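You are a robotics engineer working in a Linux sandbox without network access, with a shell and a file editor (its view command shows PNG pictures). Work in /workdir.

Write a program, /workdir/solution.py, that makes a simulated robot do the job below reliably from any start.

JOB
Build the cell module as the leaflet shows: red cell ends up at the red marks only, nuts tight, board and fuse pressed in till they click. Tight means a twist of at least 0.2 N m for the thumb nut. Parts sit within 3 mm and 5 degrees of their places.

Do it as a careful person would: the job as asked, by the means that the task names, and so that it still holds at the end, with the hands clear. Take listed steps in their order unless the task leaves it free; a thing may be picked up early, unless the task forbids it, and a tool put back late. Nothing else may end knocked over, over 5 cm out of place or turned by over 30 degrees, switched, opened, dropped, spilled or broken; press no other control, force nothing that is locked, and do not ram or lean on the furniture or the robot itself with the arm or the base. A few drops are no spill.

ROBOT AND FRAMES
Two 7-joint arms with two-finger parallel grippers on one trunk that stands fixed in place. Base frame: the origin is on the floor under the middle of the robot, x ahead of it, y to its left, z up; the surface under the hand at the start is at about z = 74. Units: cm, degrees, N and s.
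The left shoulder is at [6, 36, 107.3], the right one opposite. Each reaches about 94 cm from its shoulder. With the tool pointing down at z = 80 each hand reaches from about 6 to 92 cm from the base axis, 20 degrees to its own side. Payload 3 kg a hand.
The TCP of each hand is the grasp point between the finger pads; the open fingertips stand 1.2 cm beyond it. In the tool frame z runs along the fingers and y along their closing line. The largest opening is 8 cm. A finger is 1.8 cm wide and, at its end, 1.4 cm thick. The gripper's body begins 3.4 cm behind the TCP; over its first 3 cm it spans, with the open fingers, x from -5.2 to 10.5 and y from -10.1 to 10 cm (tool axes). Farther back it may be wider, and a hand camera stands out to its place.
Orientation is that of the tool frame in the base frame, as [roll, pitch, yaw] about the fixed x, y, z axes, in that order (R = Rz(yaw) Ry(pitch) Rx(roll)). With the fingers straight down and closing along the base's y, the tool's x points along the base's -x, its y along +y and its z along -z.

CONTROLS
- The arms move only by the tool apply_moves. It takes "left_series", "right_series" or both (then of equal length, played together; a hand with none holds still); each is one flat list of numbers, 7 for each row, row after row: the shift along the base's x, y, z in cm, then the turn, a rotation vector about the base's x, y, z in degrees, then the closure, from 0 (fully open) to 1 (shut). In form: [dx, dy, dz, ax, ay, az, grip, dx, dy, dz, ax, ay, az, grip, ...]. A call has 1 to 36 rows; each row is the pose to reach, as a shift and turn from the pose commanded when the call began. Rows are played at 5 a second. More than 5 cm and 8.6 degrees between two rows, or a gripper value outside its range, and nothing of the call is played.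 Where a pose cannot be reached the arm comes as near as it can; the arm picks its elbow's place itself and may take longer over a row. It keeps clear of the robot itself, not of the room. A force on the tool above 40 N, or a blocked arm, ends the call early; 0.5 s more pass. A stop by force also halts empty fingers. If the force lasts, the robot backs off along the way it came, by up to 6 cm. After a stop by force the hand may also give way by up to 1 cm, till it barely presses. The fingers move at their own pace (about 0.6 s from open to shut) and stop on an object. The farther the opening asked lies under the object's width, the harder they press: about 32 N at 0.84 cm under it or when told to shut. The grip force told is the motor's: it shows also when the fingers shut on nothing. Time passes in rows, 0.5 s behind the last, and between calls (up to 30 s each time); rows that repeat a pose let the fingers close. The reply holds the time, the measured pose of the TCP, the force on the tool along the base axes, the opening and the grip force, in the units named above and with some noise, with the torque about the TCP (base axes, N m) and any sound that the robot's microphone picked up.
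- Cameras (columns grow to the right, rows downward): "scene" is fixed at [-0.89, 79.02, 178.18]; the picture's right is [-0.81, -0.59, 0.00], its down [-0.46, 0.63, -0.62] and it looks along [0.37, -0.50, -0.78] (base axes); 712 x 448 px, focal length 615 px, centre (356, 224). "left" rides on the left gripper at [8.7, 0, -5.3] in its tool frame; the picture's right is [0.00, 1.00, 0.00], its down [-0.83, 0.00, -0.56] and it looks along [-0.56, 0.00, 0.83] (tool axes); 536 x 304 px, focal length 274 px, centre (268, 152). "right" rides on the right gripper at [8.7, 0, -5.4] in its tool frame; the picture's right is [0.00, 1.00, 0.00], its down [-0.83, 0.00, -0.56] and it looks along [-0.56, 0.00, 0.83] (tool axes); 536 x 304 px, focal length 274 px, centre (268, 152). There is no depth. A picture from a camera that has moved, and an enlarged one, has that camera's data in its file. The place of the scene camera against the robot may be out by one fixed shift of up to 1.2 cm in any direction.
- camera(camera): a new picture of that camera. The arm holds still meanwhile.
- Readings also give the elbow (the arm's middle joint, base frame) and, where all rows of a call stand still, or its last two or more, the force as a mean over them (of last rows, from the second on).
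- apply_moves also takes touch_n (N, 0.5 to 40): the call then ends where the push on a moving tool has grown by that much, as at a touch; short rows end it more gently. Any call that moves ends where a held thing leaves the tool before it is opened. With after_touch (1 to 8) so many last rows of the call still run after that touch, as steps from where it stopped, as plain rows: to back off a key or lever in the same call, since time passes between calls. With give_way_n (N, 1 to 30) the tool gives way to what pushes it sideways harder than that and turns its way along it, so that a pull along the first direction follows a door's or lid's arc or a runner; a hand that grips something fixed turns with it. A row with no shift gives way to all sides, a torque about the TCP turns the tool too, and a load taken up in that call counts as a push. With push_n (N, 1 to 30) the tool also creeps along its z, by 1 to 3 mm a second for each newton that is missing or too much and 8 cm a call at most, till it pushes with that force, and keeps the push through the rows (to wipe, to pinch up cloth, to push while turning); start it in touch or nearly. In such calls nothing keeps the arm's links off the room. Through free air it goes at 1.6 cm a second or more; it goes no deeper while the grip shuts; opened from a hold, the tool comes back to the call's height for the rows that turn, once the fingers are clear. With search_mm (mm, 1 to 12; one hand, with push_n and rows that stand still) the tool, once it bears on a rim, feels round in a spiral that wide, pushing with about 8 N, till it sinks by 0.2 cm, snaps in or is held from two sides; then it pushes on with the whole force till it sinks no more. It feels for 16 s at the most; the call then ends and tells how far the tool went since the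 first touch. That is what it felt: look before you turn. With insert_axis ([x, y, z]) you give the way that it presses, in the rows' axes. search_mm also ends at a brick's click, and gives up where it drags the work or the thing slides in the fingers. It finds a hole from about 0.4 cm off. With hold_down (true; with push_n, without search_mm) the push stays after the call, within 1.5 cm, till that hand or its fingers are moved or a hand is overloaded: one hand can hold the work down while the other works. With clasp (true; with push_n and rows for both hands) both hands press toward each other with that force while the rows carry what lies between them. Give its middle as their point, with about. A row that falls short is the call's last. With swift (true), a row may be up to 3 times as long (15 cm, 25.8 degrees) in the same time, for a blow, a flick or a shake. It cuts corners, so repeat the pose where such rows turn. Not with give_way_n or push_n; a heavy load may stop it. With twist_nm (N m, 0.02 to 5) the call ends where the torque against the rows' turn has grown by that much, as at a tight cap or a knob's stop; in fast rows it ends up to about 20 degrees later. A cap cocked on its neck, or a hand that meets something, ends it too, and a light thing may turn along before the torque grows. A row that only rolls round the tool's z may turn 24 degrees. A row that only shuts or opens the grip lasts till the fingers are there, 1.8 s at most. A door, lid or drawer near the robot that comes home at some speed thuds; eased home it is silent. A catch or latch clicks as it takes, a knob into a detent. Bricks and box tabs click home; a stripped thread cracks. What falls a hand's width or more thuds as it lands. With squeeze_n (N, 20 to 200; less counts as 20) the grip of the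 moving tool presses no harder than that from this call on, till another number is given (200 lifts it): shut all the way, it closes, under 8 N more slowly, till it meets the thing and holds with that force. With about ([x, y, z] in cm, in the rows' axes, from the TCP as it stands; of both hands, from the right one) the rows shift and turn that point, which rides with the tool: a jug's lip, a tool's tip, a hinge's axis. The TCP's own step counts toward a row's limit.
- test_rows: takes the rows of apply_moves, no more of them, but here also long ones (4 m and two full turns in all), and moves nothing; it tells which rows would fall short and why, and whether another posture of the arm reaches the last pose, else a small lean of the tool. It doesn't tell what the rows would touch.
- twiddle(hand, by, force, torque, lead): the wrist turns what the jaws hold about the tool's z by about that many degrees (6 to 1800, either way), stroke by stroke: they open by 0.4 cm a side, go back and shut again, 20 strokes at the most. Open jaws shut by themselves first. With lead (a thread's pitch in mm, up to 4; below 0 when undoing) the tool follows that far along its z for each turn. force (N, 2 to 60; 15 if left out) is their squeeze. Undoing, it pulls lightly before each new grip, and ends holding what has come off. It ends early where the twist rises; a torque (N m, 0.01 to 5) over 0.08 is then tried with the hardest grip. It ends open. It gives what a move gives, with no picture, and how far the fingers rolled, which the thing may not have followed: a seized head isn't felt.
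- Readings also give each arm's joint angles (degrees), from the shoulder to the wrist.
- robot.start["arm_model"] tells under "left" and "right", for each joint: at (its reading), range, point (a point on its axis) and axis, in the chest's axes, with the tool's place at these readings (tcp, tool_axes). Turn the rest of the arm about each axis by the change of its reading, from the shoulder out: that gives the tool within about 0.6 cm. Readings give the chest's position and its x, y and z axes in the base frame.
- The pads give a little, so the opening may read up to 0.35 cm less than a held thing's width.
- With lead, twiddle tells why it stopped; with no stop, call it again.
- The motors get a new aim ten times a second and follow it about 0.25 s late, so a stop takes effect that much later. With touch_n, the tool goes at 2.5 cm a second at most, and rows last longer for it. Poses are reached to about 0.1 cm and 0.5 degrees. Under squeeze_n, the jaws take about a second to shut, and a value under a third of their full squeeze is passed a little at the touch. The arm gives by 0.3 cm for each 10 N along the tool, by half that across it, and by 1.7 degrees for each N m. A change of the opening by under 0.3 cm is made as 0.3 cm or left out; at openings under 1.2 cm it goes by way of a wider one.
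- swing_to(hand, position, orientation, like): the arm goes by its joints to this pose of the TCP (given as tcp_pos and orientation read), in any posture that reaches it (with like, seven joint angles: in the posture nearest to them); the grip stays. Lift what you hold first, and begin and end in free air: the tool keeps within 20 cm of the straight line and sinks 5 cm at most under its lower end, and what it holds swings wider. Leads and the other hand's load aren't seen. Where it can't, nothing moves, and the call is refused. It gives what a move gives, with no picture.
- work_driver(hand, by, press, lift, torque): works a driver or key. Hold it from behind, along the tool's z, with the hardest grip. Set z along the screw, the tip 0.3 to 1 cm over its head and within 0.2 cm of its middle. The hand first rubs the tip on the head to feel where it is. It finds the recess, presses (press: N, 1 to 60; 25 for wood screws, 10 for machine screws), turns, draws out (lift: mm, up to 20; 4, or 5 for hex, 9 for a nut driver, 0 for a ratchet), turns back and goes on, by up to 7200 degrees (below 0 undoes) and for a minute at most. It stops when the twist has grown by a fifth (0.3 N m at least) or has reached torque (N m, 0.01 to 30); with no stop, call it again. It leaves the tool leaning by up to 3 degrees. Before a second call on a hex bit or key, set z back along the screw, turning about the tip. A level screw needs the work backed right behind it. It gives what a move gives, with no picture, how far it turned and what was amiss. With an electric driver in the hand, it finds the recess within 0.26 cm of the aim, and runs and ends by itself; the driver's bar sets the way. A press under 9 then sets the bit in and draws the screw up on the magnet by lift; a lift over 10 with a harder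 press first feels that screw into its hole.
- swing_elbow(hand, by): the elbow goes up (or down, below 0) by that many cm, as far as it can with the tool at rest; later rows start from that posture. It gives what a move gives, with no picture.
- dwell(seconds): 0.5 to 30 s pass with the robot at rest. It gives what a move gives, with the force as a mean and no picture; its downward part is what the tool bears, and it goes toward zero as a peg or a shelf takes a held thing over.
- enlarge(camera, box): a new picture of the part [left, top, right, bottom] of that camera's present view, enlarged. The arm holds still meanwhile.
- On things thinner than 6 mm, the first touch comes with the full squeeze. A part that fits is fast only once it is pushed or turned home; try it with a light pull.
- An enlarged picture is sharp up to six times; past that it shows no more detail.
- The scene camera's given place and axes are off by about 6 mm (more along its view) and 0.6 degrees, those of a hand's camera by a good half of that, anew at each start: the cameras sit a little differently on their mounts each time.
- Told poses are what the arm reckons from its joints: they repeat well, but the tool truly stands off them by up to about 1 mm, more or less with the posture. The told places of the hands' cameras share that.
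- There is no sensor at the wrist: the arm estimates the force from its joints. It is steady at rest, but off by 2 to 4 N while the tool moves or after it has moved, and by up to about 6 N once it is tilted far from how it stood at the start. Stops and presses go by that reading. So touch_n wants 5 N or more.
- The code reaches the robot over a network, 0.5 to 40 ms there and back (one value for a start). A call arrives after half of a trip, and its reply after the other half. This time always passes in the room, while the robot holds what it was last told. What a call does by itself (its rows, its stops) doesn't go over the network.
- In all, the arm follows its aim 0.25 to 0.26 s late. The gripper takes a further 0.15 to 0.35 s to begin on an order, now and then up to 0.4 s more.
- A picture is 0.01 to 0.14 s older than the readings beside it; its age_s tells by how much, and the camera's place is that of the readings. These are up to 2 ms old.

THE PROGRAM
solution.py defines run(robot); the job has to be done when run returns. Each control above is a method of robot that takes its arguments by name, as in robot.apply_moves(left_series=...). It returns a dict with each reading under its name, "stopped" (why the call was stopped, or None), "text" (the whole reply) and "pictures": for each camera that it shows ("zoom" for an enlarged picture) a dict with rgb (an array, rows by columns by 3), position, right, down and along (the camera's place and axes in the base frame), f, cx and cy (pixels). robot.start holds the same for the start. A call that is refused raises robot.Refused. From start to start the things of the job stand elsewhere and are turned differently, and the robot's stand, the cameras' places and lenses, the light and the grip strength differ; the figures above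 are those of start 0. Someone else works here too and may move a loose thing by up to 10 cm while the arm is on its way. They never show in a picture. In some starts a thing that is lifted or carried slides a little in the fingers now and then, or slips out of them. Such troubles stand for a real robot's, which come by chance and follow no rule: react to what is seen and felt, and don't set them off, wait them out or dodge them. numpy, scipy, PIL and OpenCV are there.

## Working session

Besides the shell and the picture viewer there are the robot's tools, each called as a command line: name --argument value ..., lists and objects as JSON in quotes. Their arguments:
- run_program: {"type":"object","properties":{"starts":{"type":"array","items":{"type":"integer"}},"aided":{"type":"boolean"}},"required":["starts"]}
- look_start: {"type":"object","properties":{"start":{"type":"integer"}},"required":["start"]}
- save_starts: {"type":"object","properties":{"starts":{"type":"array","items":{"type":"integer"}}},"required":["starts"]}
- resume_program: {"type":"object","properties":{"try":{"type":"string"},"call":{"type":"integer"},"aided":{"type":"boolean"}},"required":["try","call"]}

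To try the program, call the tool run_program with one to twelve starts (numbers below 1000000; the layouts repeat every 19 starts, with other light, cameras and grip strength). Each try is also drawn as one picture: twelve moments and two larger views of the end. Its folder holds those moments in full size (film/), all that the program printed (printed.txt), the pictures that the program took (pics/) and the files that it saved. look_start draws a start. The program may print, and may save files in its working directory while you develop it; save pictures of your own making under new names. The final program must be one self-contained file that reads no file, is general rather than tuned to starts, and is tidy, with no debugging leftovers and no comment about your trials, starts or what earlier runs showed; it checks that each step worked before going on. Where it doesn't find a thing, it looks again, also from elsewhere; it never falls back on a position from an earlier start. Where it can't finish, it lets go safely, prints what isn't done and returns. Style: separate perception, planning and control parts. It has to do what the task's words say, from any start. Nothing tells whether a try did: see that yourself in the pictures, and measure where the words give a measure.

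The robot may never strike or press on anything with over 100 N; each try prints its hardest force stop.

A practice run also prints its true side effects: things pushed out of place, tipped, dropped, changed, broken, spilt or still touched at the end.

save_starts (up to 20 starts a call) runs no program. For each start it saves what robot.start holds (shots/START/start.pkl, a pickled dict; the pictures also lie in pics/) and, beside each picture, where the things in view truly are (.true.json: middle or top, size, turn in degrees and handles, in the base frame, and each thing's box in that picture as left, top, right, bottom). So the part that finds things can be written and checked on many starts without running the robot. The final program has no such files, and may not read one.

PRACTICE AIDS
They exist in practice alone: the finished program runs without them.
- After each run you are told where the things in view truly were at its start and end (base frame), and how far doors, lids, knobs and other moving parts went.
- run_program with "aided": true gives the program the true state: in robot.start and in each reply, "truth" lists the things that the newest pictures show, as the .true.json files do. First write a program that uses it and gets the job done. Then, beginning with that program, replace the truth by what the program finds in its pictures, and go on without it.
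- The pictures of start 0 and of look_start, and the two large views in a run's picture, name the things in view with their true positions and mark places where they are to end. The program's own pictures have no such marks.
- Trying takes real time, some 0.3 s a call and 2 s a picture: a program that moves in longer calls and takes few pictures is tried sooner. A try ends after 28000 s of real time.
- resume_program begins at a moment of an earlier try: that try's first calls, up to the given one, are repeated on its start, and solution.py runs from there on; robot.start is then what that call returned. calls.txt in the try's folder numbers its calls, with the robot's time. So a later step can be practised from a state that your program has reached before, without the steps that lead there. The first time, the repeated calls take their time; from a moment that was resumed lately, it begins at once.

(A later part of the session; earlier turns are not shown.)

```bash
cd /workdir; cat dev/build.sh dev/h_common.py dev/h2.py dev/log.sh dev/ed.py; cat dev/tools.py
```

```text
#!/bin/bash
# build.sh [harness [upto [state.pkl]]]: solution.py = src/*.py (+ dev harness); without harness the #D lines are stripped
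cd /workdir
if [ -n "$1" ]; then cat src/*.py dev/h_common.py dev/$1.py > solution.py; echo "UPTO=${2:-99}" >> solution.py
  if [ -n "$3" ]; then python3 -c "import sys,zlib,base64;print('STATE=',base64.b64encode(zlib.compress(open(sys.argv[1],'rb').read())))" $3 >> solution.py; fi
else cat src/*.py | grep -v '#D$' > solution.py; fi
python3 dev/lint.py; wc -l solution.py


# ---- dev harness
import pickle, time, traceback, base64, zlib
np.set_printoptions(precision=2, suppress=True, linewidth=200)
import builtins
_log = open('log.txt', 'a', buffering=1) if __name__ != 'solution_check' else None
def print(*a, **k): builtins.print(*a, **k, file=_log)
_fit, _count = fit, [0]
_nm = lambda b: getattr(getattr(b, 'kind', None), 'name', None)
_K = {k.name: k for k in list(globals().values()) if isinstance(k, Kind)}
def _pic(p):
    return dict(rgb=p.rgb, f=p.focal, cx=p.centre[0], cy=p.centre[1], position=p.told[:3, 3], right=p.told[:3, 0], down=p.told[:3, 1], along=p.told[:3, 2], mount=p.mount.pose, tool=p.riders[0].pose, open=-2 * p.riders[0].shape.low[1] - 5.4, riders=[(_nm(b), b.pose) for b in p.riders[1:]])
def fit(pictures, spreads, others=(), reach=0.6, rounds=6, **k):
    before = {t: t.pose for t in spreads}
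    share = _fit(pictures, spreads, others, reach, rounds, **k)
    if 0 < len(pictures) <= 3 and rounds > 6 or k:
        _count[0] += 1
        bodies = [t for t in spreads if isinstance(t, Body)]
        print('  [%d]' % _count[0], end='')
        pickle.dump(dict(pics=[_pic(p) for p in pictures],
                         free=[(_nm(b).replace('module', 'base'), before[b], b.pose, spreads[b]) for b in bodies], others=[(_nm(b), b.pose) for b in others if b not in bodies and _nm(b)], reach=reach), open('fit%03d.pkl' % _count[0], 'wb'))
    return share
class Counted:
    def __init__(self, robot, state=None):
        self._r, self.n, self.Refused = robot, 0, robot.Refused
        self.start = dict(robot.start)
        if state:
            self.start.update(state['start']); self.n = state['n']
    def __getattr__(self, name):
        def f(**k):
            self.n += 1
            r = getattr(self._r, name)(**k)
            self.last = r
            if name == 'test_rows' and 'fall short' in r['text']: print('   call', self.n, 'test:', r['text'][:260])
            if r.get('stopped') or r.get('heard'): print('   call', self.n, name, 'STOP', (r.get('stopped') or '').replace('the force on the tool changed by as much as was asked; the commanded pose now lies on the row\'s line, as far along as the tool got', 'touch'), '| sound', r.get('heard'))
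            return r
        return f
def save_state(job, robot, done):
    S = job.scene; T = lambda t: t and (t.kind.name, t.pose)
    p0 = robot.start['pictures']
    st = dict(measured=1, n=robot.n, done=done, low=S.low, high=S.high, fixed=[T(t) for t in (S.leaflet, S.base, S.tray, S.stand)], loose=[T(t) for t in S.loose], mounted=[T(t) for t in S.mounted], seats=[t.seat.name for t in S.mounted], fast=[t.fast for t in S.mounted], order=[t.name for t in job.seats],
              arms=[dict(mount=a.mount.pose, parked=a.parked, asked=a.asked, load=T(a.load), hold=a.hold, grip=a.grip and tuple(a.grip)) for a in job.arms],
              start=dict(arm_model=robot.start['arm_model'], pictures={k: dict(f=p0[k]['f'], position=[0,0,0], right=[1,0,0], down=[0,1,0], along=[0,0,1], rgb=np.zeros(p0[k]['rgb'].shape[:2] + (0,))) for k in ('left', 'right')}))
    pickle.dump(st, open('state%04d.pkl' % robot.n, 'wb'))
def begin(robot):
    st = pickle.loads(zlib.decompress(base64.b64decode(STATE))) if 'STATE' in globals() else None
    robot = Counted(robot, st); job = Job(robot); S = job.scene
    if not st:
        return robot, job, 0
    T = lambda t: t and Thing(_K[t[0]], t[1])
    S.set_table(st['low'], st['high']); S.leaflet, S.base, S.tray, S.stand = map(T, st['fixed']); S.loose = list(map(T, st['loose']))
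    N = {t.name: t for t in assembly_order(S.base, job.arms[0].reach.shoulder)}; job.seats = [N[n] for n in st['order']]
    for t, n in zip(st['mounted'], st['seats']):
        x = T(t); S.mount(x, N[n]); x.fast = st.get('fast', [False] * 30)[st['seats'].index(n)]
        if st.get('measured'): x.pose = t[1]; S.mounted[x] = inverse(S.base.pose) @ t[1]
    for a, d in zip(job.arms, st['arms']):
        a.read(robot.start)
        a.mount.pose, a.parked, a.asked, a.load, a.hold, a.grip = d['mount'], d['parked'], d['asked'], T(d['load']), d['hold'], d['grip'] and Grip(*d['grip'])
    return robot, job, st['done']
def run(robot):
    t0=time.time();robot,job,done=begin(robot);adv,rec,fas=job.advance,job.recover,job.fasten
    class Done(Exception): pass
    def head(seat,tag):
        save_state(job,robot,0)
        k=[s.name for s in job.seats].index(seat.name)
        if k>=UPTO: raise Done
        print('==',k,tag,seat.name,'call',robot.n,'real %.0f'%(time.time()-t0))
    def advance(seat,**kw): head(seat,'');adv(seat,**kw)
    def fasten(seat): head(seat,'fasten');fas(seat)
    def recover(n):
        save_state(job,robot,-1);print('== recover',n,'call',robot.n);recs.append(n)
        if len(recs)>globals().get('MOSTREC',14): raise Done
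        rec(n);print('   loose',[(t.kind.name,*np.round(t.position,1).tolist(),round(tilt_of(t.pose))) for t in job.scene.loose])
    recs=[];job.advance,job.recover,job.fasten=advance,recover,fasten
    if done<0: job.recover(1)
    if 'PRE' in globals(): PRE(job)
    try: job.build();save_state(job,robot,0);job.leave()
    except Done: pass
    builtins.print('END call',robot.n,'real %.0f'%(time.time()-t0),'recoveries',len(recs),[s.name for s in job.work_left()][:1])
#!/bin/bash
# log.sh RUNDIR [from-pattern [lines]]: the log without the long lists
f=$(ls runs/$1/log.txt runs/$1/printed.txt 2>/dev/null | head -1)
grep -v "^   loose\|^   shares" $f | sed 's/ hand would fall short//; s/(1 is at the shoulder)//; s/; another posture of the arm reaches the last pose/ AP/; s/ | sound None//; s/apply_moves //' | if [ -n "$2" ]; then grep -m1 -A${3:-30} -- "$2"; else cat; fi | cut -c1-${W:-170}
def sub(f,a,b,n=1):
    f='/workdir/'+(f if '/' in f else 'src/'+[x for x in __import__('os').listdir('/workdir/src') if x.startswith(f)][0])
    s=open(f).read(); assert s.count(a)==n or (n==0 and a in s),(f,a,s.count(a)); open(f,'w').write(s.replace(a,b))
def cut(f,a,b,new):
    """replaces from the start of a up to the start of b"""
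    f='/workdir/'+(f if '/' in f else 'src/'+[x for x in __import__('os').listdir('/workdir/src') if x.startswith(f)][0])
    s=open(f).read(); assert s.count(a)==1,(f,a,s.count(a)); i=s.index(a); j=s.index(b,i+1) if b else len(s); open(f,'w').write(s[:i]+new+s[j:])
import glob,pickle,json,sys,time,os
for f in sorted(glob.glob('/workdir/src/*.py')): exec(compile(open(f).read(),f,'exec'))
np.set_printoptions(precision=3,suppress=True,linewidth=160)
def loadpic(run,n,mount=None):
    f=glob.glob(f'/workdir/runs/{run}*/pics/{n:03d}_*.png')[0]
    c=json.load(open(f[:-4]+'.json'));c['rgb']=cv2.imread(f)[...,::-1].copy()
    return Picture(c,mount or Mount())
def loadlog(s): return pickle.load(open(glob.glob(f'/workdir/runs/00[67]_start{s}/log.pkl')[0],'rb'))
def draw(pic,bodies,others=(),sc=2,crop=True,rot=True,gamma=0.75):
    im=cv2.resize(pic.rgb[...,::-1],None,fx=sc,fy=sc,interpolation=cv2.INTER_CUBIC)
    im=(255*(im/255.)**gamma).astype(np.uint8);al=[]
    for b in bodies:
        e=Edges(pic,b,[*bodies,*others]);e.match(3);er=e.errors()[0];px,_=e.locate();al.append(px)
        for p,f,r in zip(px,e.found,er):
            cv2.circle(im,(int(p[0]*sc),int(p[1]*sc)),1,(0,255,0) if f and abs(r)<1.2 else (255,0,255),-1)
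    al=np.vstack(al)
    if crop and len(al):
        a=np.maximum(0,(al.min(0)-12)*sc).astype(int);b=((al.max(0)+12)*sc).astype(int);im=im[a[1]:b[1],a[0]:b[0]]
    return im[::-1,::-1].copy() if rot else im
def sheet(ims,name='a',W=1600):
    rows=[];row=[];w=0
    for im in ims:
        if row and w+im.shape[1]>W: rows.append(row);row=[];w=0
        row.append(im);w+=im.shape[1]
    rows.append(row);W=max(sum(i.shape[1] for i in r) for r in rows);out=[]
    for r in rows:
        H=max(i.shape[0] for i in r);M=np.zeros((H,W,3),np.uint8);x=0
        for i in r: M[:i.shape[0],x:x+i.shape[1]]=i;x+=i.shape[1]
        out.append(M)
    cv2.imwrite(f'/workdir/v/{name}.png',np.vstack(out))
def ortho(pic,pose,xr,yr,s=40,gamma=0.65):
    xs=np.arange(xr[0],xr[1],1/s);ys=np.arange(yr[1],yr[0],-1/s);X,Y=np.meshgrid(xs,ys)
    uv=(pic.project(apply(pose,np.stack([X,Y,0*X],-1)))-.5).astype(np.float32)
    im=cv2.remap(pic.rgb[...,::-1].copy(),uv[...,0],uv[...,1],cv2.INTER_CUBIC);im=(255*(im/255.)**gamma).astype(np.uint8)
    for x in range(int(np.ceil(xr[0])),int(xr[1])+1):
        cv2.putText(im,str(x),(int((x-xr[0])*s)-4,10),0,.35,(0,255,255),1)
        for y in range(int(np.ceil(yr[0])),int(yr[1])+1): cv2.drawMarker(im,(int(round((x-xr[0])*s)),int(round((yr[1]-y)*s))),(0,255,255),0,5)
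    for y in range(int(np.ceil(yr[0])),int(yr[1])+1): cv2.putText(im,str(y),(0,int((yr[1]-y)*s)+4),0,.35,(0,255,255),1)
    return im
def refine(maker,par,free,groups,iters=5,reach0=8,spacing=.25,verbose=True,mounts=False):
    """groups: list of (pictures, body, body spread, others). Refines geometry parameters."""
    def pts(sh,ref):
        out=[]
        for (s,e,*_),(s0,e0,*_) in zip(sh.edges,ref.edges):
            n=max(1,round(length(e0-s0)/spacing));out.append(s+(e-s)*((np.arange(n)+.5)/n)[:,None])
        return np.vstack(out)
    for it in range(iters):
        sh=Shape(maker(**par),spacing);D=[(pts(Shape(maker(**{**par,k:par[k]+1e-3}),spacing),sh)-sh.points)/1e-3 for k in free]
        mts=list({id(p.mount):p.mount for g in groups for p in g[0]}.values()) if mounts else [];reach=max(2.5,reach0*0.65**it);n=len(free)+6*len(groups)+6*len(mts);S=[];Er=[];W=[]
        pri=np.concatenate([np.full(len(free),1/.3**2)]+[1/np.square(g[2]) for g in groups]+[1/np.square([.5]*3+[.5]*3) for m in mts])
        for gi,(pics,b,sp,oth) in enumerate(groups):
            b.shape=sh
            for p in pics:
                e=Edges(p,b,oth);e.match(reach);er,jb,jc=e.errors();J=np.zeros((len(er),n))
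                for k in range(len(free)): J[:,k]=(jb[:,:3]*D[k][e.index]).sum(1)
                if mts: J[:,len(free)+6*len(groups)+6*mts.index(p.mount):][:,:6]=jc
                J[:,len(free)+6*gi:][:,:6]=jb;S.append(J);Er.append(er);W.append(e.found*e.trust)
        J=np.vstack(S);er=np.concatenate(Er);w0=np.concatenate(W);x=np.zeros(n)
        for soft in(1,.6,.4,.3,.3):
            w=w0/(1+((er-J@x)/(soft*reach))**2)**2;x=np.linalg.solve(J.T@(J*w[:,None])+np.diag(pri),J.T@(w*er))
        for k,m in enumerate(mts): m.pose=nudged(m.pose,x[len(free)+6*len(groups)+6*k:][:6])
        for k,name in enumerate(free): par[name]+=x[k]
        for gi,g in enumerate(groups): g[1].pose=nudged(g[1].pose,x[len(free)+6*gi:][:6])
    sh=Shape(maker(**par),spacing)
    for g in groups: g[1].shape=sh
    if verbose: print({k:round(float(v),3) for k,v in par.items()},'med err',np.median(np.abs(er-J@x)[w0>0]).round(2))
def calib(s,side,extra=(),verbose=True):
    log,tr=loadlog(s);b=tr[0];m=Mount()
    pics=[Picture(c,m) for t,sd,c,_ in log if sd==side]
    for p in extra: p.mount=m
    pics+=list(extra)
    B=Body(BASE.shape,flat_pose(*b['centre'][:2],b['yaw']))
    sp={B:[.5,.5,.1,.05,.05,1],m:[.2,.2,.5]+[.3]*3}
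    fit(pics,sp,reach=.6,rounds=6)
    sc=fit(pics,sp,reach=.1,rounds=3)
    if verbose: print(s,side,round(sc,2),B.position-[*b['centre'][:2],74],round(wrap(yaw_of(B.pose)-b['yaw']),2),offset_from(np.eye(4),m.pose))
    return m,B

def toolpose(r,side):
    T=shift(*r[side+'_tcp_pos']);T[:3,:3]=Rotation.from_euler('xyz',r[side+'_orientation'],degrees=True).as_matrix();return T
def wire(pic,bodies,sc=2,col=(0,255,0),im=None):
    if im is None: im=cv2.resize(pic.rgb[...,::-1],None,fx=sc,fy=sc,interpolation=cv2.INTER_CUBIC)
    for b in bodies:
        if not hasattr(b.shape,'points'): px=pic.project(apply(b.pose,b.shape.wire))
        else: px=Edges(pic,b,bodies).locate()[0]
        for p in px[pic.shows(px)]: im[int(p[1]*sc),int(p[0]*sc)]=col
    return im
class FakeArm:
    def __init__(s,side):
        st=pickle.load(open('/workdir/shots/0/start.pkl','rb'));s.side=side;s.parked=False;s.load=None
        s.reach=Reach(st['arm_model'][side],np.array(st['chest position']))
def loadscene(s):
    lo,hi,T=pickle.load(open('/workdir/dev/scenes.pkl','rb'))[s];S=Scene();S.set_table(lo,hi)
    K={k.name:k for k in globals().values() if isinstance(k,Kind)}
    for n,p in T:
        t=Thing(K[n],p);a={'leaflet':'leaflet','base':'base','tray':'tray','fuse stand':'stand'}.get(n)
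        if a: setattr(S,a,t)
        else: S.loose.append(t)
    return S
def topview(S,extra=(),sc=5,label=''):
    lo,hi=S.low-3,S.high+3;im=np.full((int((hi[0]-lo[0])*sc),int((hi[1]-lo[1])*sc),3),60,np.uint8)
    px=lambda p:np.int32(np.round(np.column_stack([(hi[1]-p[:,1])*sc,(hi[0]-p[:,0])*sc])*8))
    cv2.fillConvexPoly(im,px(np.array([[S.low[0],S.low[1]],[S.low[0],S.high[1]],[S.high[0],S.high[1]],[S.high[0],S.low[1]]])),(162,135,102),shift=3)
    L=[]
    for t in S.things():
        for p in t.shape.prisms:
            c=apply(t.pose@p.pose,[(*o,z) for o in p.outline for z in(p.low,p.high)]);L.append((c[:,2].max(),c,p.paint))
    for _,c,pa in sorted(L,key=lambda x:x[0]): cv2.fillConvexPoly(im,cv2.convexHull(px(c)),PAINTS[pa][0][::-1],cv2.LINE_AA,3)
    for t in extra:
        for p in t.shape.prisms[:-1]:
            c=apply(t.pose@p.pose,[(*o,z) for o in p.outline for z in(p.low,p.high)]);cv2.polylines(im,[cv2.convexHull(px(c))],True,(0,255,255),1,cv2.LINE_AA,3)
    cv2.putText(im,str(label),(4,16),0,.6,(0,255,255),2);return im
KINDS={k.name:k for k in list(globals().values()) if isinstance(k,Kind)}
def loadstate(run,n):
    st=pickle.load(open(glob.glob(f'/workdir/runs/{run}*/state{n:04d}.pkl')[0],'rb'));S=Scene();T=lambda t:t and Thing(KINDS[t[0]],t[1])
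    S.set_table(st['low'],st['high']);S.leaflet,S.base,S.tray,S.stand=map(T,st['fixed']);S.loose=list(map(T,st['loose']))
    N={t.name:t for t in assembly_order(S.base,np.array([6,36,107.]))}
    for t,n in zip(st['mounted'],st['seats']): S.mount(T(t),N[n])
    return S,st,[N[n] for n in st['order']]
def runpics(run,st,nums):
    out=[]
    for n in nums:
        f=glob.glob(f'/workdir/runs/{run}*/pics/{n:03d}_*.png')[0];a=st['arms'][int('right' in f)];m=Mount();m.pose=a['mount']
        p=loadpic(run,n,m);p.riders=[Body(finger_shape(8.),p.told@inverse(CAMERA))];out.append(p)
    return out
```

```bash
cd /workdir; cat src/10_shapes.py src/20_vision.py
```

```text
# ======================================================================================
# Part models
# ======================================================================================

# Colour in even light, and how far its log brightness and its hue may stray.
PAINTS = {
    "table": ((102, 135, 162), 0.55, 0.11), "plate": ((95, 95, 100), 0.45, 0.11),
    "black": ((52, 53, 55), 0.45, 0.12), "wall": ((50, 51, 54), 0.45, 0.14), "hole": ((35, 36, 38), 0.50, 0.20),
    "red": ((172, 52, 52), 0.50, 0.32), "green": ((66, 130, 88), 0.50, 0.19), "pcb": ((35, 80, 52), 0.50, 0.20),
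    "silver": ((175, 173, 171), 0.55, 0.14), "steel": ((125, 130, 136), 0.70, 0.14), "fins": ((89, 90, 93), 0.45, 0.11),
    "yellow": ((198, 150, 40), 0.50, 0.32), "brass": ((168, 124, 36), 0.60, 0.32),
    "orange": ((205, 105, 56), 0.40, 0.20), "copper": ((200, 118, 72), 0.50, 0.22), "blue": ((56, 94, 160), 0.40, 0.15),
    "white": ((192, 189, 185), 0.30, 0.10), "tray": ((130, 128, 126), 0.40, 0.10), "rim": ((140, 139, 137), 0.50, 0.10),
    "paper": ((205, 200, 194), 0.45, 0.12), "unknown": ((100, 100, 100), 9.0, 9.0),
}
PAINT_INDEX = {name: index for index, name in enumerate(PAINTS)}
PAINT_RGB = np.array([paint[0] for paint in PAINTS.values()], float)
PAINT_SPREAD = np.array([(brightness, hue, hue) for _, brightness, hue in PAINTS.values()], np.float32)
VAGUE = np.isin(list(PAINTS), ["wall", "steel", "rim", "unknown"])  # only strong hues show an edge beside these
FILM = 0.004

Prism = namedtuple("Prism", "outline low high paint pose sharp", defaults=[True])


def box(x0, x1, y0, y1, low, high, paint, corner=0.0, pose=None):
    """A block; its upright edges may be rounded."""
    corners = [(x1, y1), (x0, y1), (x0, y0), (x1, y0)]
    outline = corners
    if corner:
        outline = []
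        for quarter, (x, y) in enumerate(corners):
            angles = np.radians(90 * quarter + np.linspace(0, 90, 4))
            middle = np.array([x, y]) - corner * np.sign([np.cos(angles[1]), np.sin(angles[1])])
            outline += list(middle + corner * np.column_stack([np.cos(angles), np.sin(angles)]))
    return Prism(np.array(outline, float), low, high, paint, np.eye(4) if pose is None else pose)


def disc(x, y, radius, low, high, paint):
    sides = 24 if radius > 0.8 else 16
    angles = np.arange(sides) * 2 * np.pi / sides
    radius = radius * 3 / (1 + 2 * np.cos(np.pi / sides))
    return Prism(np.column_stack([x + radius * np.cos(angles), y + radius * np.sin(angles)]), low, high, paint, np.eye(4))


def blunt(*prisms):
    """Prisms that hide what lies behind them, but whose own edges are too faint to fit to."""
    return [prism._replace(sharp=False) for prism in prisms]


def strung(start, end, spacing):
    count = max(1, round(length(end - start) / spacing))
    return start + (end - start) * (np.arange(count)[:, None] + 0.5) / count


class Shape:
    """A rigid union of convex prisms, with points sampled along its edges."""

    def __init__(self, prisms, spacing=0.25):
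        self.prisms = prisms
        self.paint = np.array([PAINT_INDEX[prism.paint] for prism in prisms])
        self.solid = np.array([prism.high - prism.low > 0.05 for prism in prisms])
        most = max(len(prism.outline) for prism in prisms) + 2
        self.normals = np.zeros((len(prisms), most, 3))
        self.offsets = np.full((len(prisms), most), 1e6)
        corners, edges, wire = [], [], []
        for index, prism in enumerate(prisms):
            count = len(prism.outline)
            low, high = (apply(prism.pose, np.column_stack([prism.outline, np.full(count, z)]))
                         for z in (prism.low, prism.high))
            up = prism.pose[:3, 2]
            sides = unit(np.cross(np.roll(low, -1, 0) - low, up))
            self.normals[index, :count + 2] = np.vstack([sides, up, -up])
            self.offsets[index, :count + 2] = np.append((sides * low).sum(1), [up @ high[0], -up @ low[0]])
            corners.append(np.vstack([low, high]))
            own = [(high[i - 1], high[i], up, sides[i - 1], False) for i in range(count)]
            if self.solid[index]:
                own += [(low[i - 1], low[i], -up, sides[i - 1], False) for i in range(count)]
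                own += [(low[i], high[i], sides[i - 1], sides[i], True) for i in range(count)]
                wire += [corners[-1]] + [strung(start, end, 0.7) for start, end, *_ in own]
            if prism.sharp and not VAGUE[self.paint[index]]:
                edges += own
        self.wire = np.vstack(wire)
        self.low, self.high = self.wire.min(0), self.wire.max(0)
        self.bounds = np.array(list(itertools.product(*zip(self.low, self.high))))
        self.radius = np.linalg.norm(self.wire, axis=1).max()
        self.centres = np.array([(c.min(0) + c.max(0)) / 2 for c in corners])
        self.radii = np.array([np.linalg.norm(c - m, axis=1).max() for c, m in zip(corners, self.centres)])
        self.edges = edges
        samples = [(point, unit(end - start), *faces) for start, end, *faces in edges
                   for point in strung(start, end, spacing)]
        if samples:
            self.points, self.tangents, self.face_a, self.face_b, self.upright = map(np.array, zip(*samples))

    def cast(self, origin, rays):
        """For unit rays from one origin: distance to the first hit, its paint and its normal."""
        depth, paint, normal = np.full(len(rays), np.inf), np.zeros(len(rays), int), np.zeros((len(rays), 3))
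        towards = self.centres - origin
        along = rays @ towards.T
        ray, prism = np.nonzero((towards ** 2).sum(1) - along ** 2 < self.radii ** 2)
        if not len(ray):
            return depth, paint, normal
        slope = np.einsum("pkj,pj->pk", self.normals[prism], rays[ray])
        reach = (self.offsets - self.normals @ origin)[prism] / np.where(np.abs(slope) < 1e-9, 1e-9, slope)
        entries = np.where(slope <= -1e-9, reach, -np.inf)
        enter, leave = entries.max(1), np.where(slope > -1e-9, reach, np.inf).min(1)
        hits = np.nonzero((enter < leave) & (enter > 0))[0]
        hits = hits[np.argsort(-enter[hits])]
        depth[ray[hits]] = enter[hits]
        paint[ray[hits]] = self.paint[prism[hits]]
        normal[ray[hits]] = self.normals[prism[hits], entries[hits].argmax(1)]
        return depth, paint, normal

    def skin(self):
        """Some hundred points spread evenly over the outside, with their paints and normals."""
        random, found = np.random.default_rng(0), []
        middle, size = (self.low + self.high) / 2, length(self.high - self.low) / 2
        for eye in middle + 20 * size * unit(random.normal(size=(100, 3))):
            rays = unit(middle + random.uniform(-size, size, (100, 3)) - eye)
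            depth, paint, normal = self.cast(eye, rays)
            hit = np.isfinite(depth)
            found.append((eye + depth[hit, None] * rays[hit], paint[hit], normal[hit]))
        points, paints, normals = (np.concatenate(column) for column in zip(*found))
        chosen = random.permutation(len(points))[:240]
        return points[chosen], paints[chosen], normals[chosen]

    def clearance(self, points, most):
        """A lower bound of the nearest point's distance from the shape, up to most; negative inside it."""
        points = points[((points > self.low - most) & (points < self.high + most)).all(1)]
        near = np.linalg.norm(points[:, None] - self.centres, axis=2) < self.radii + most
        point, prism = np.nonzero(near & self.solid)
        heights = np.einsum("pkj,pj->pk", self.normals[prism], points[point]) - self.offsets[prism]
        return heights.max(1).min(initial=most)

# ======================================================================================
# Perception: pictures and model fitting
# ======================================================================================

def colour_space(rgb):
    """Log colours as (damped brightness, red-green, yellow-blue): shadows change little in it."""
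    mix = np.array([[0.35, 0.35, 0.35], [0.707, -0.707, 0.0], [0.408, 0.408, -0.816]], np.float32)
    return np.log(np.asarray(rgb, np.float32) + 14.0) @ mix.T


def shaded(paint, upward):
    """The colour of paints, given by index, on faces whose normals point that far upward."""
    return colour_space(PAINT_RGB[paint] * (0.55 + 0.45 * np.clip(upward, 0, 1))[..., None])


def nudged(pose, step):
    """The pose moved by a shift (cm) and a turn (degrees) in its own axes."""
    return pose @ shift(*step[:3]) @ turn(*step[3:])


def offset_from(origin, pose):
    relative = inverse(origin) @ pose
    return np.append(relative[:3, 3], rotation_between(np.eye(4), relative))


class Body:
    """A shape at a pose."""

    def __init__(self, shape, pose):
        self.shape, self.pose = shape, pose

    @property
    def position(self):
        return self.pose[:3, 3]


def outline(body):
    """The corners of the box round a body."""
    return apply(body.pose, body.shape.bounds)


def separation(first, second, most=1.0):
    """The gap between two bodies, up to most; negative where they overlap."""
    if length(first.position - second.position) > first.shape.radius + second.shape.radius + most:
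        return most
    return min(one.shape.clearance(apply(inverse(one.pose) @ other.pose, other.shape.wire), most)
               for one, other in ((first, second), (second, first)))


def doubt(pose, spreads, pivot=None):
    """Spreads along and about the outer axes as a covariance of steps in the pose's own axes."""
    effect = np.eye(6)
    if pivot is not None:
        effect[:3, 3:] = np.radians(np.cross(np.eye(3), pose[:3, 3] - pivot)).T
    effect = np.kron(np.eye(2), pose[:3, :3].T) @ effect
    return effect @ np.diag(np.square(spreads)) @ effect.T


class Lost(Exception):
    """Something is not where it was last seen."""


class Mount:
    """How a hand camera truly sits, as a pose relative to its told place."""

    def __init__(self):
        self.pose = np.eye(4)


def told_pose(data):
    """Where a picture's camera is said to be; it looks along its z."""
    pose = shift(*data["position"])
    pose[:3, :3] = Rotation.from_matrix(np.column_stack([data["right"], data["down"], data["along"]])).as_matrix()
    return pose


class Picture:
    """A hand camera's picture, with the bodies that ride on the hand at that moment."""

    def __init__(self, data, mount, riders=()):
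        self.rgb, self.mount, self.riders = np.asarray(data["rgb"]), mount, list(riders)
        self.focal, self.centre = float(data["f"]), np.array([data["cx"], data["cy"]], float)
        self.size = np.array(self.rgb.shape[1::-1])
        self.told = told_pose(data)
        self.colours = colour_space(self.rgb)
        self._blurred = {}

    @property
    def pose(self):
        return self.told @ self.mount.pose

    def project(self, points):
        local = apply(inverse(self.pose), points)
        return self.centre + self.focal * local[..., :2] / np.maximum(local[..., 2:], 1e-3)

    def rays(self, pixels):
        flat = (np.asarray(pixels, float) - self.centre) / self.focal
        return unit(np.concatenate([flat, np.ones_like(flat[..., :1])], -1)) @ self.pose[:3, :3].T

    def on_level(self, pixels, z):
        """Where the pixels' rays meet the level plane at height z."""
        origin, rays = self.pose[:3, 3], self.rays(pixels)
        return origin + rays * (z - origin[2]) / np.minimum(rays[..., 2:], -1e-3)

    def shows(self, pixels, margin=0.0):
        return ((pixels > margin) & (pixels < self.size - margin)).all(-1)

    def sample(self, pixels, blur):
        blur = round(blur * 2) / 2
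        if blur not in self._blurred:
            self._blurred[blur] = cv2.GaussianBlur(self.colours, (0, 0), blur)
        grid = (pixels - 0.5).astype(np.float32)
        return cv2.remap(self._blurred[blur], grid[..., 0], grid[..., 1], cv2.INTER_LINEAR,
                         borderMode=cv2.BORDER_REPLICATE)

    def trace(self, pixels, bodies):
        """What the model shows at the pixels: depth, paint and the upward part of the normal."""
        origin, rays = self.pose[:3, 3], self.rays(pixels)
        depth = (TABLE_Z - origin[2]) / np.minimum(rays[:, 2], -1e-3)
        paint, upward = np.full(len(rays), PAINT_INDEX["table"]), np.ones(len(rays))
        for body in [*bodies, *self.riders]:
            back = inverse(body.pose)
            its_depth, its_paint, normal = body.shape.cast(apply(back, origin), rays @ back[:3, :3].T)
            nearer = its_depth < depth
            depth[nearer], paint[nearer] = its_depth[nearer], its_paint[nearer]
            upward[nearer] = normal[nearer] @ body.pose[2, :3]
        return depth, paint, upward


class Edges:
    """The edge points of a body that a picture should show, with the colour step across each."""

    MOST = 700

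    def __init__(self, picture, body, others):
        self.picture, self.body = picture, body
        shape = body.shape
        eye = apply(inverse(body.pose), picture.pose[:3, 3])
        sight = eye - shape.points
        front_a, front_b = (sight * shape.face_a).sum(1) > 0, (sight * shape.face_b).sum(1) > 0
        chosen = np.nonzero(np.where(shape.upright, front_a != front_b, front_a | front_b))[0]
        chosen = chosen[picture.shows(picture.project(apply(body.pose, shape.points[chosen])), 4)]
        self.index = chosen[::len(chosen) // (2 * self.MOST) + 1]
        pixels, normals = self.locate()
        bodies = [body] + [other for other in others if other is not body]
        depth, paint, upward = picture.trace(np.vstack([pixels - 1.2 * normals, pixels + 1.2 * normals]), bodies)
        before, after = np.split(shaded(paint, upward), 2)
        own_depth = np.linalg.norm(sight[self.index], axis=1)
        slack = 0.1 + 5 * own_depth / picture.focal + 0.6 * shape.upright[self.index]
        nearest = np.minimum(*np.split(depth, 2))
        touches = np.minimum(*np.split(np.abs(depth - np.tile(own_depth, 2)), 2)) < slack
        step = after - before
        step[np.logical_or(*np.split(paint == PAINT_INDEX["fins"], 2)), 0] = 0.0  # bare metal may be of any brightness
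        vague, unknown = (np.logical_or(*np.split(flags, 2)) for flags in (VAGUE[paint], paint == PAINT_INDEX["unknown"]))
        known = ~vague | (~unknown & (np.linalg.norm(step[:, 1:], axis=1) > 0.35))
        usable = known & touches & (nearest > own_depth - slack) & (np.linalg.norm(step, axis=1) > 0.25)
        same_paint = np.equal(*np.split(paint, 2))
        self.index, self.step = self.index[usable], step[usable]
        self.trust = np.where(same_paint, 0.3, 1.0)[usable]

    def locate(self):
        shape, pose = self.body.shape, self.body.pose
        points = shape.points[self.index]
        pixels = self.picture.project(apply(pose, points))
        along = unit(self.picture.project(apply(pose, points + 0.01 * shape.tangents[self.index])) - pixels)
        return pixels, along[:, ::-1] * [1, -1]

    def match(self, reach):
        """Looks across each edge point, up to reach pixels either way, for its colour step."""
        pixels, self.normals = self.locate()
        self.found, self.targets = np.zeros(len(pixels), bool), pixels
        if not len(pixels):
            return
        stride = max(0.5, reach / 16)
        offsets = np.arange(-np.ceil(reach / stride) - 2, np.ceil(reach / stride) + 3) * stride
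        blur = max(1.0, stride)
        profile = self.picture.sample(pixels[:, None] + offsets[:, None] * self.normals[:, None], blur)
        slope = (profile[:, 2:] - profile[:, :-2]) * (2.5 * blur / (2 * stride))
        response = np.einsum("nkc,nc->nk", slope, unit(self.step))
        response *= np.clip(response / (np.linalg.norm(slope, axis=2) + 1e-6), 0, 1)
        left, middle, right = response[:, :-2], response[:, 1:-1], response[:, 2:]
        offsets = offsets[2:-2]
        enough = np.minimum(0.12 * np.linalg.norm(self.step, axis=1, keepdims=True), 0.1) + 0.02
        peaks = (middle >= left) & (middle > right) & (middle > enough)
        best = np.where(peaks, np.sqrt(np.abs(middle)) * np.exp(-0.5 * (offsets / reach) ** 2), 0).argmax(1)
        pick = np.arange(len(best)), best
        bend = np.minimum(left[pick] - 2 * middle[pick] + right[pick], -1e-9)
        distance = offsets[best] + stride * np.clip(0.5 * (left[pick] - right[pick]) / bend, -1, 1)
        self.found, self.targets = peaks[pick], pixels + distance[:, None] * self.normals

    def errors(self):
        """The pixel errors of the matched points, and their slopes by a step of the body and of the camera."""
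        points = self.body.shape.points[self.index]
        relative = inverse(self.picture.pose) @ self.body.pose
        seen = apply(relative, points)
        flat = seen[:, :2] / seen[:, 2:]
        error = ((self.targets - self.picture.centre - self.picture.focal * flat) * self.normals).sum(1)
        pull = np.column_stack([self.normals, -(self.normals * flat).sum(1)]) * self.picture.focal / seen[:, 2:]
        own_pull = pull @ relative[:3, :3]
        by_body = np.hstack([own_pull, np.radians(np.cross(points, own_pull))])
        return error, by_body, -np.hstack([pull, np.radians(np.cross(seen, pull))])

    def support(self, pixels=1.5):
        """Weight of the edge points that the picture confirms, and of all that it should show."""
        self.match(2 * pixels)
        good = self.found & (np.abs(self.errors()[0]) < pixels)
        return self.trust[good].sum(), self.trust.sum()


def fit(pictures, spreads, others=(), reach=0.6, rounds=6, gauges=()):
    """Moves bodies and camera mounts until the models' edges lie on those in the pictures.

    spreads maps each thing that may move to the doubt about its present pose (three shifts, three
    turns, in its own axes); reach is how far off it may be at first. gauges are further pictures,
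    each with a body whose pose is known. Returns the share of the expected edges that the pictures confirm.
    """
    things = list(spreads)
    bodies = [thing for thing in things if isinstance(thing, Body)]
    priors = [thing.pose for thing in things]
    stiffness = block_diag(*(np.linalg.inv(spread if np.ndim(spread) == 2 else np.diag(np.square(spread)))
                             for spread in spreads.values()))
    for number in range(rounds):
        if number % 2 == 0:
            sets = [Edges(picture, body, [*bodies, *others]) for picture in pictures for body in bodies]
            sets += [Edges(picture, body, ()) for picture, body in gauges]
        scales = []
        for edges in sets:
            widest = max(3.0, reach * edges.picture.focal / length(edges.body.position - edges.picture.pose[:3, 3]))
            scales.append(widest * (3.0 / widest) ** min(1.0, number / max(1, rounds - 2)))
            edges.match(scales[-1])
        for softness in (0.6, 0.35, 0.2):
            matrix = stiffness.copy()
            vector = -stiffness @ np.concatenate([offset_from(p, t.pose) for p, t in zip(priors, things)])
            for edges, scale in zip(sets, scales):
                error, by_body, by_camera = edges.errors()
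                slopes = np.zeros((len(error), 6 * len(things)))
                for thing in (edges.body, edges.picture.mount):
                    if thing in spreads:
                        slopes[:, 6 * things.index(thing):][:, :6] = by_body if thing is edges.body else by_camera
                weight = edges.found * edges.trust / (1 + (error / (softness * scale)) ** 2) ** 2 / (0.5 * scale) ** 2
                matrix += slopes.T @ (slopes * weight[:, None])
                vector += slopes.T @ (weight * error)
            for thing, step in zip(things, np.linalg.solve(matrix, vector).reshape(-1, 6)):
                thing.pose = nudged(thing.pose, step)
    return agreement(pictures, bodies, others)


def agreement(pictures, bodies, others=(), tolerance=0.06):
    """The share of the bodies' expected edges that the pictures show within the tolerance."""
    confirmed, expected = 0.0, 0.0
    for picture, body in itertools.product(pictures, bodies):
        pixels = max(1.2, tolerance * picture.focal / length(body.position - picture.pose[:3, 3]))
        good, total = Edges(picture, body, [*bodies, *others]).support(pixels)
        confirmed, expected = confirmed + good, expected + total
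    return confirmed / max(expected, 15.0)
```

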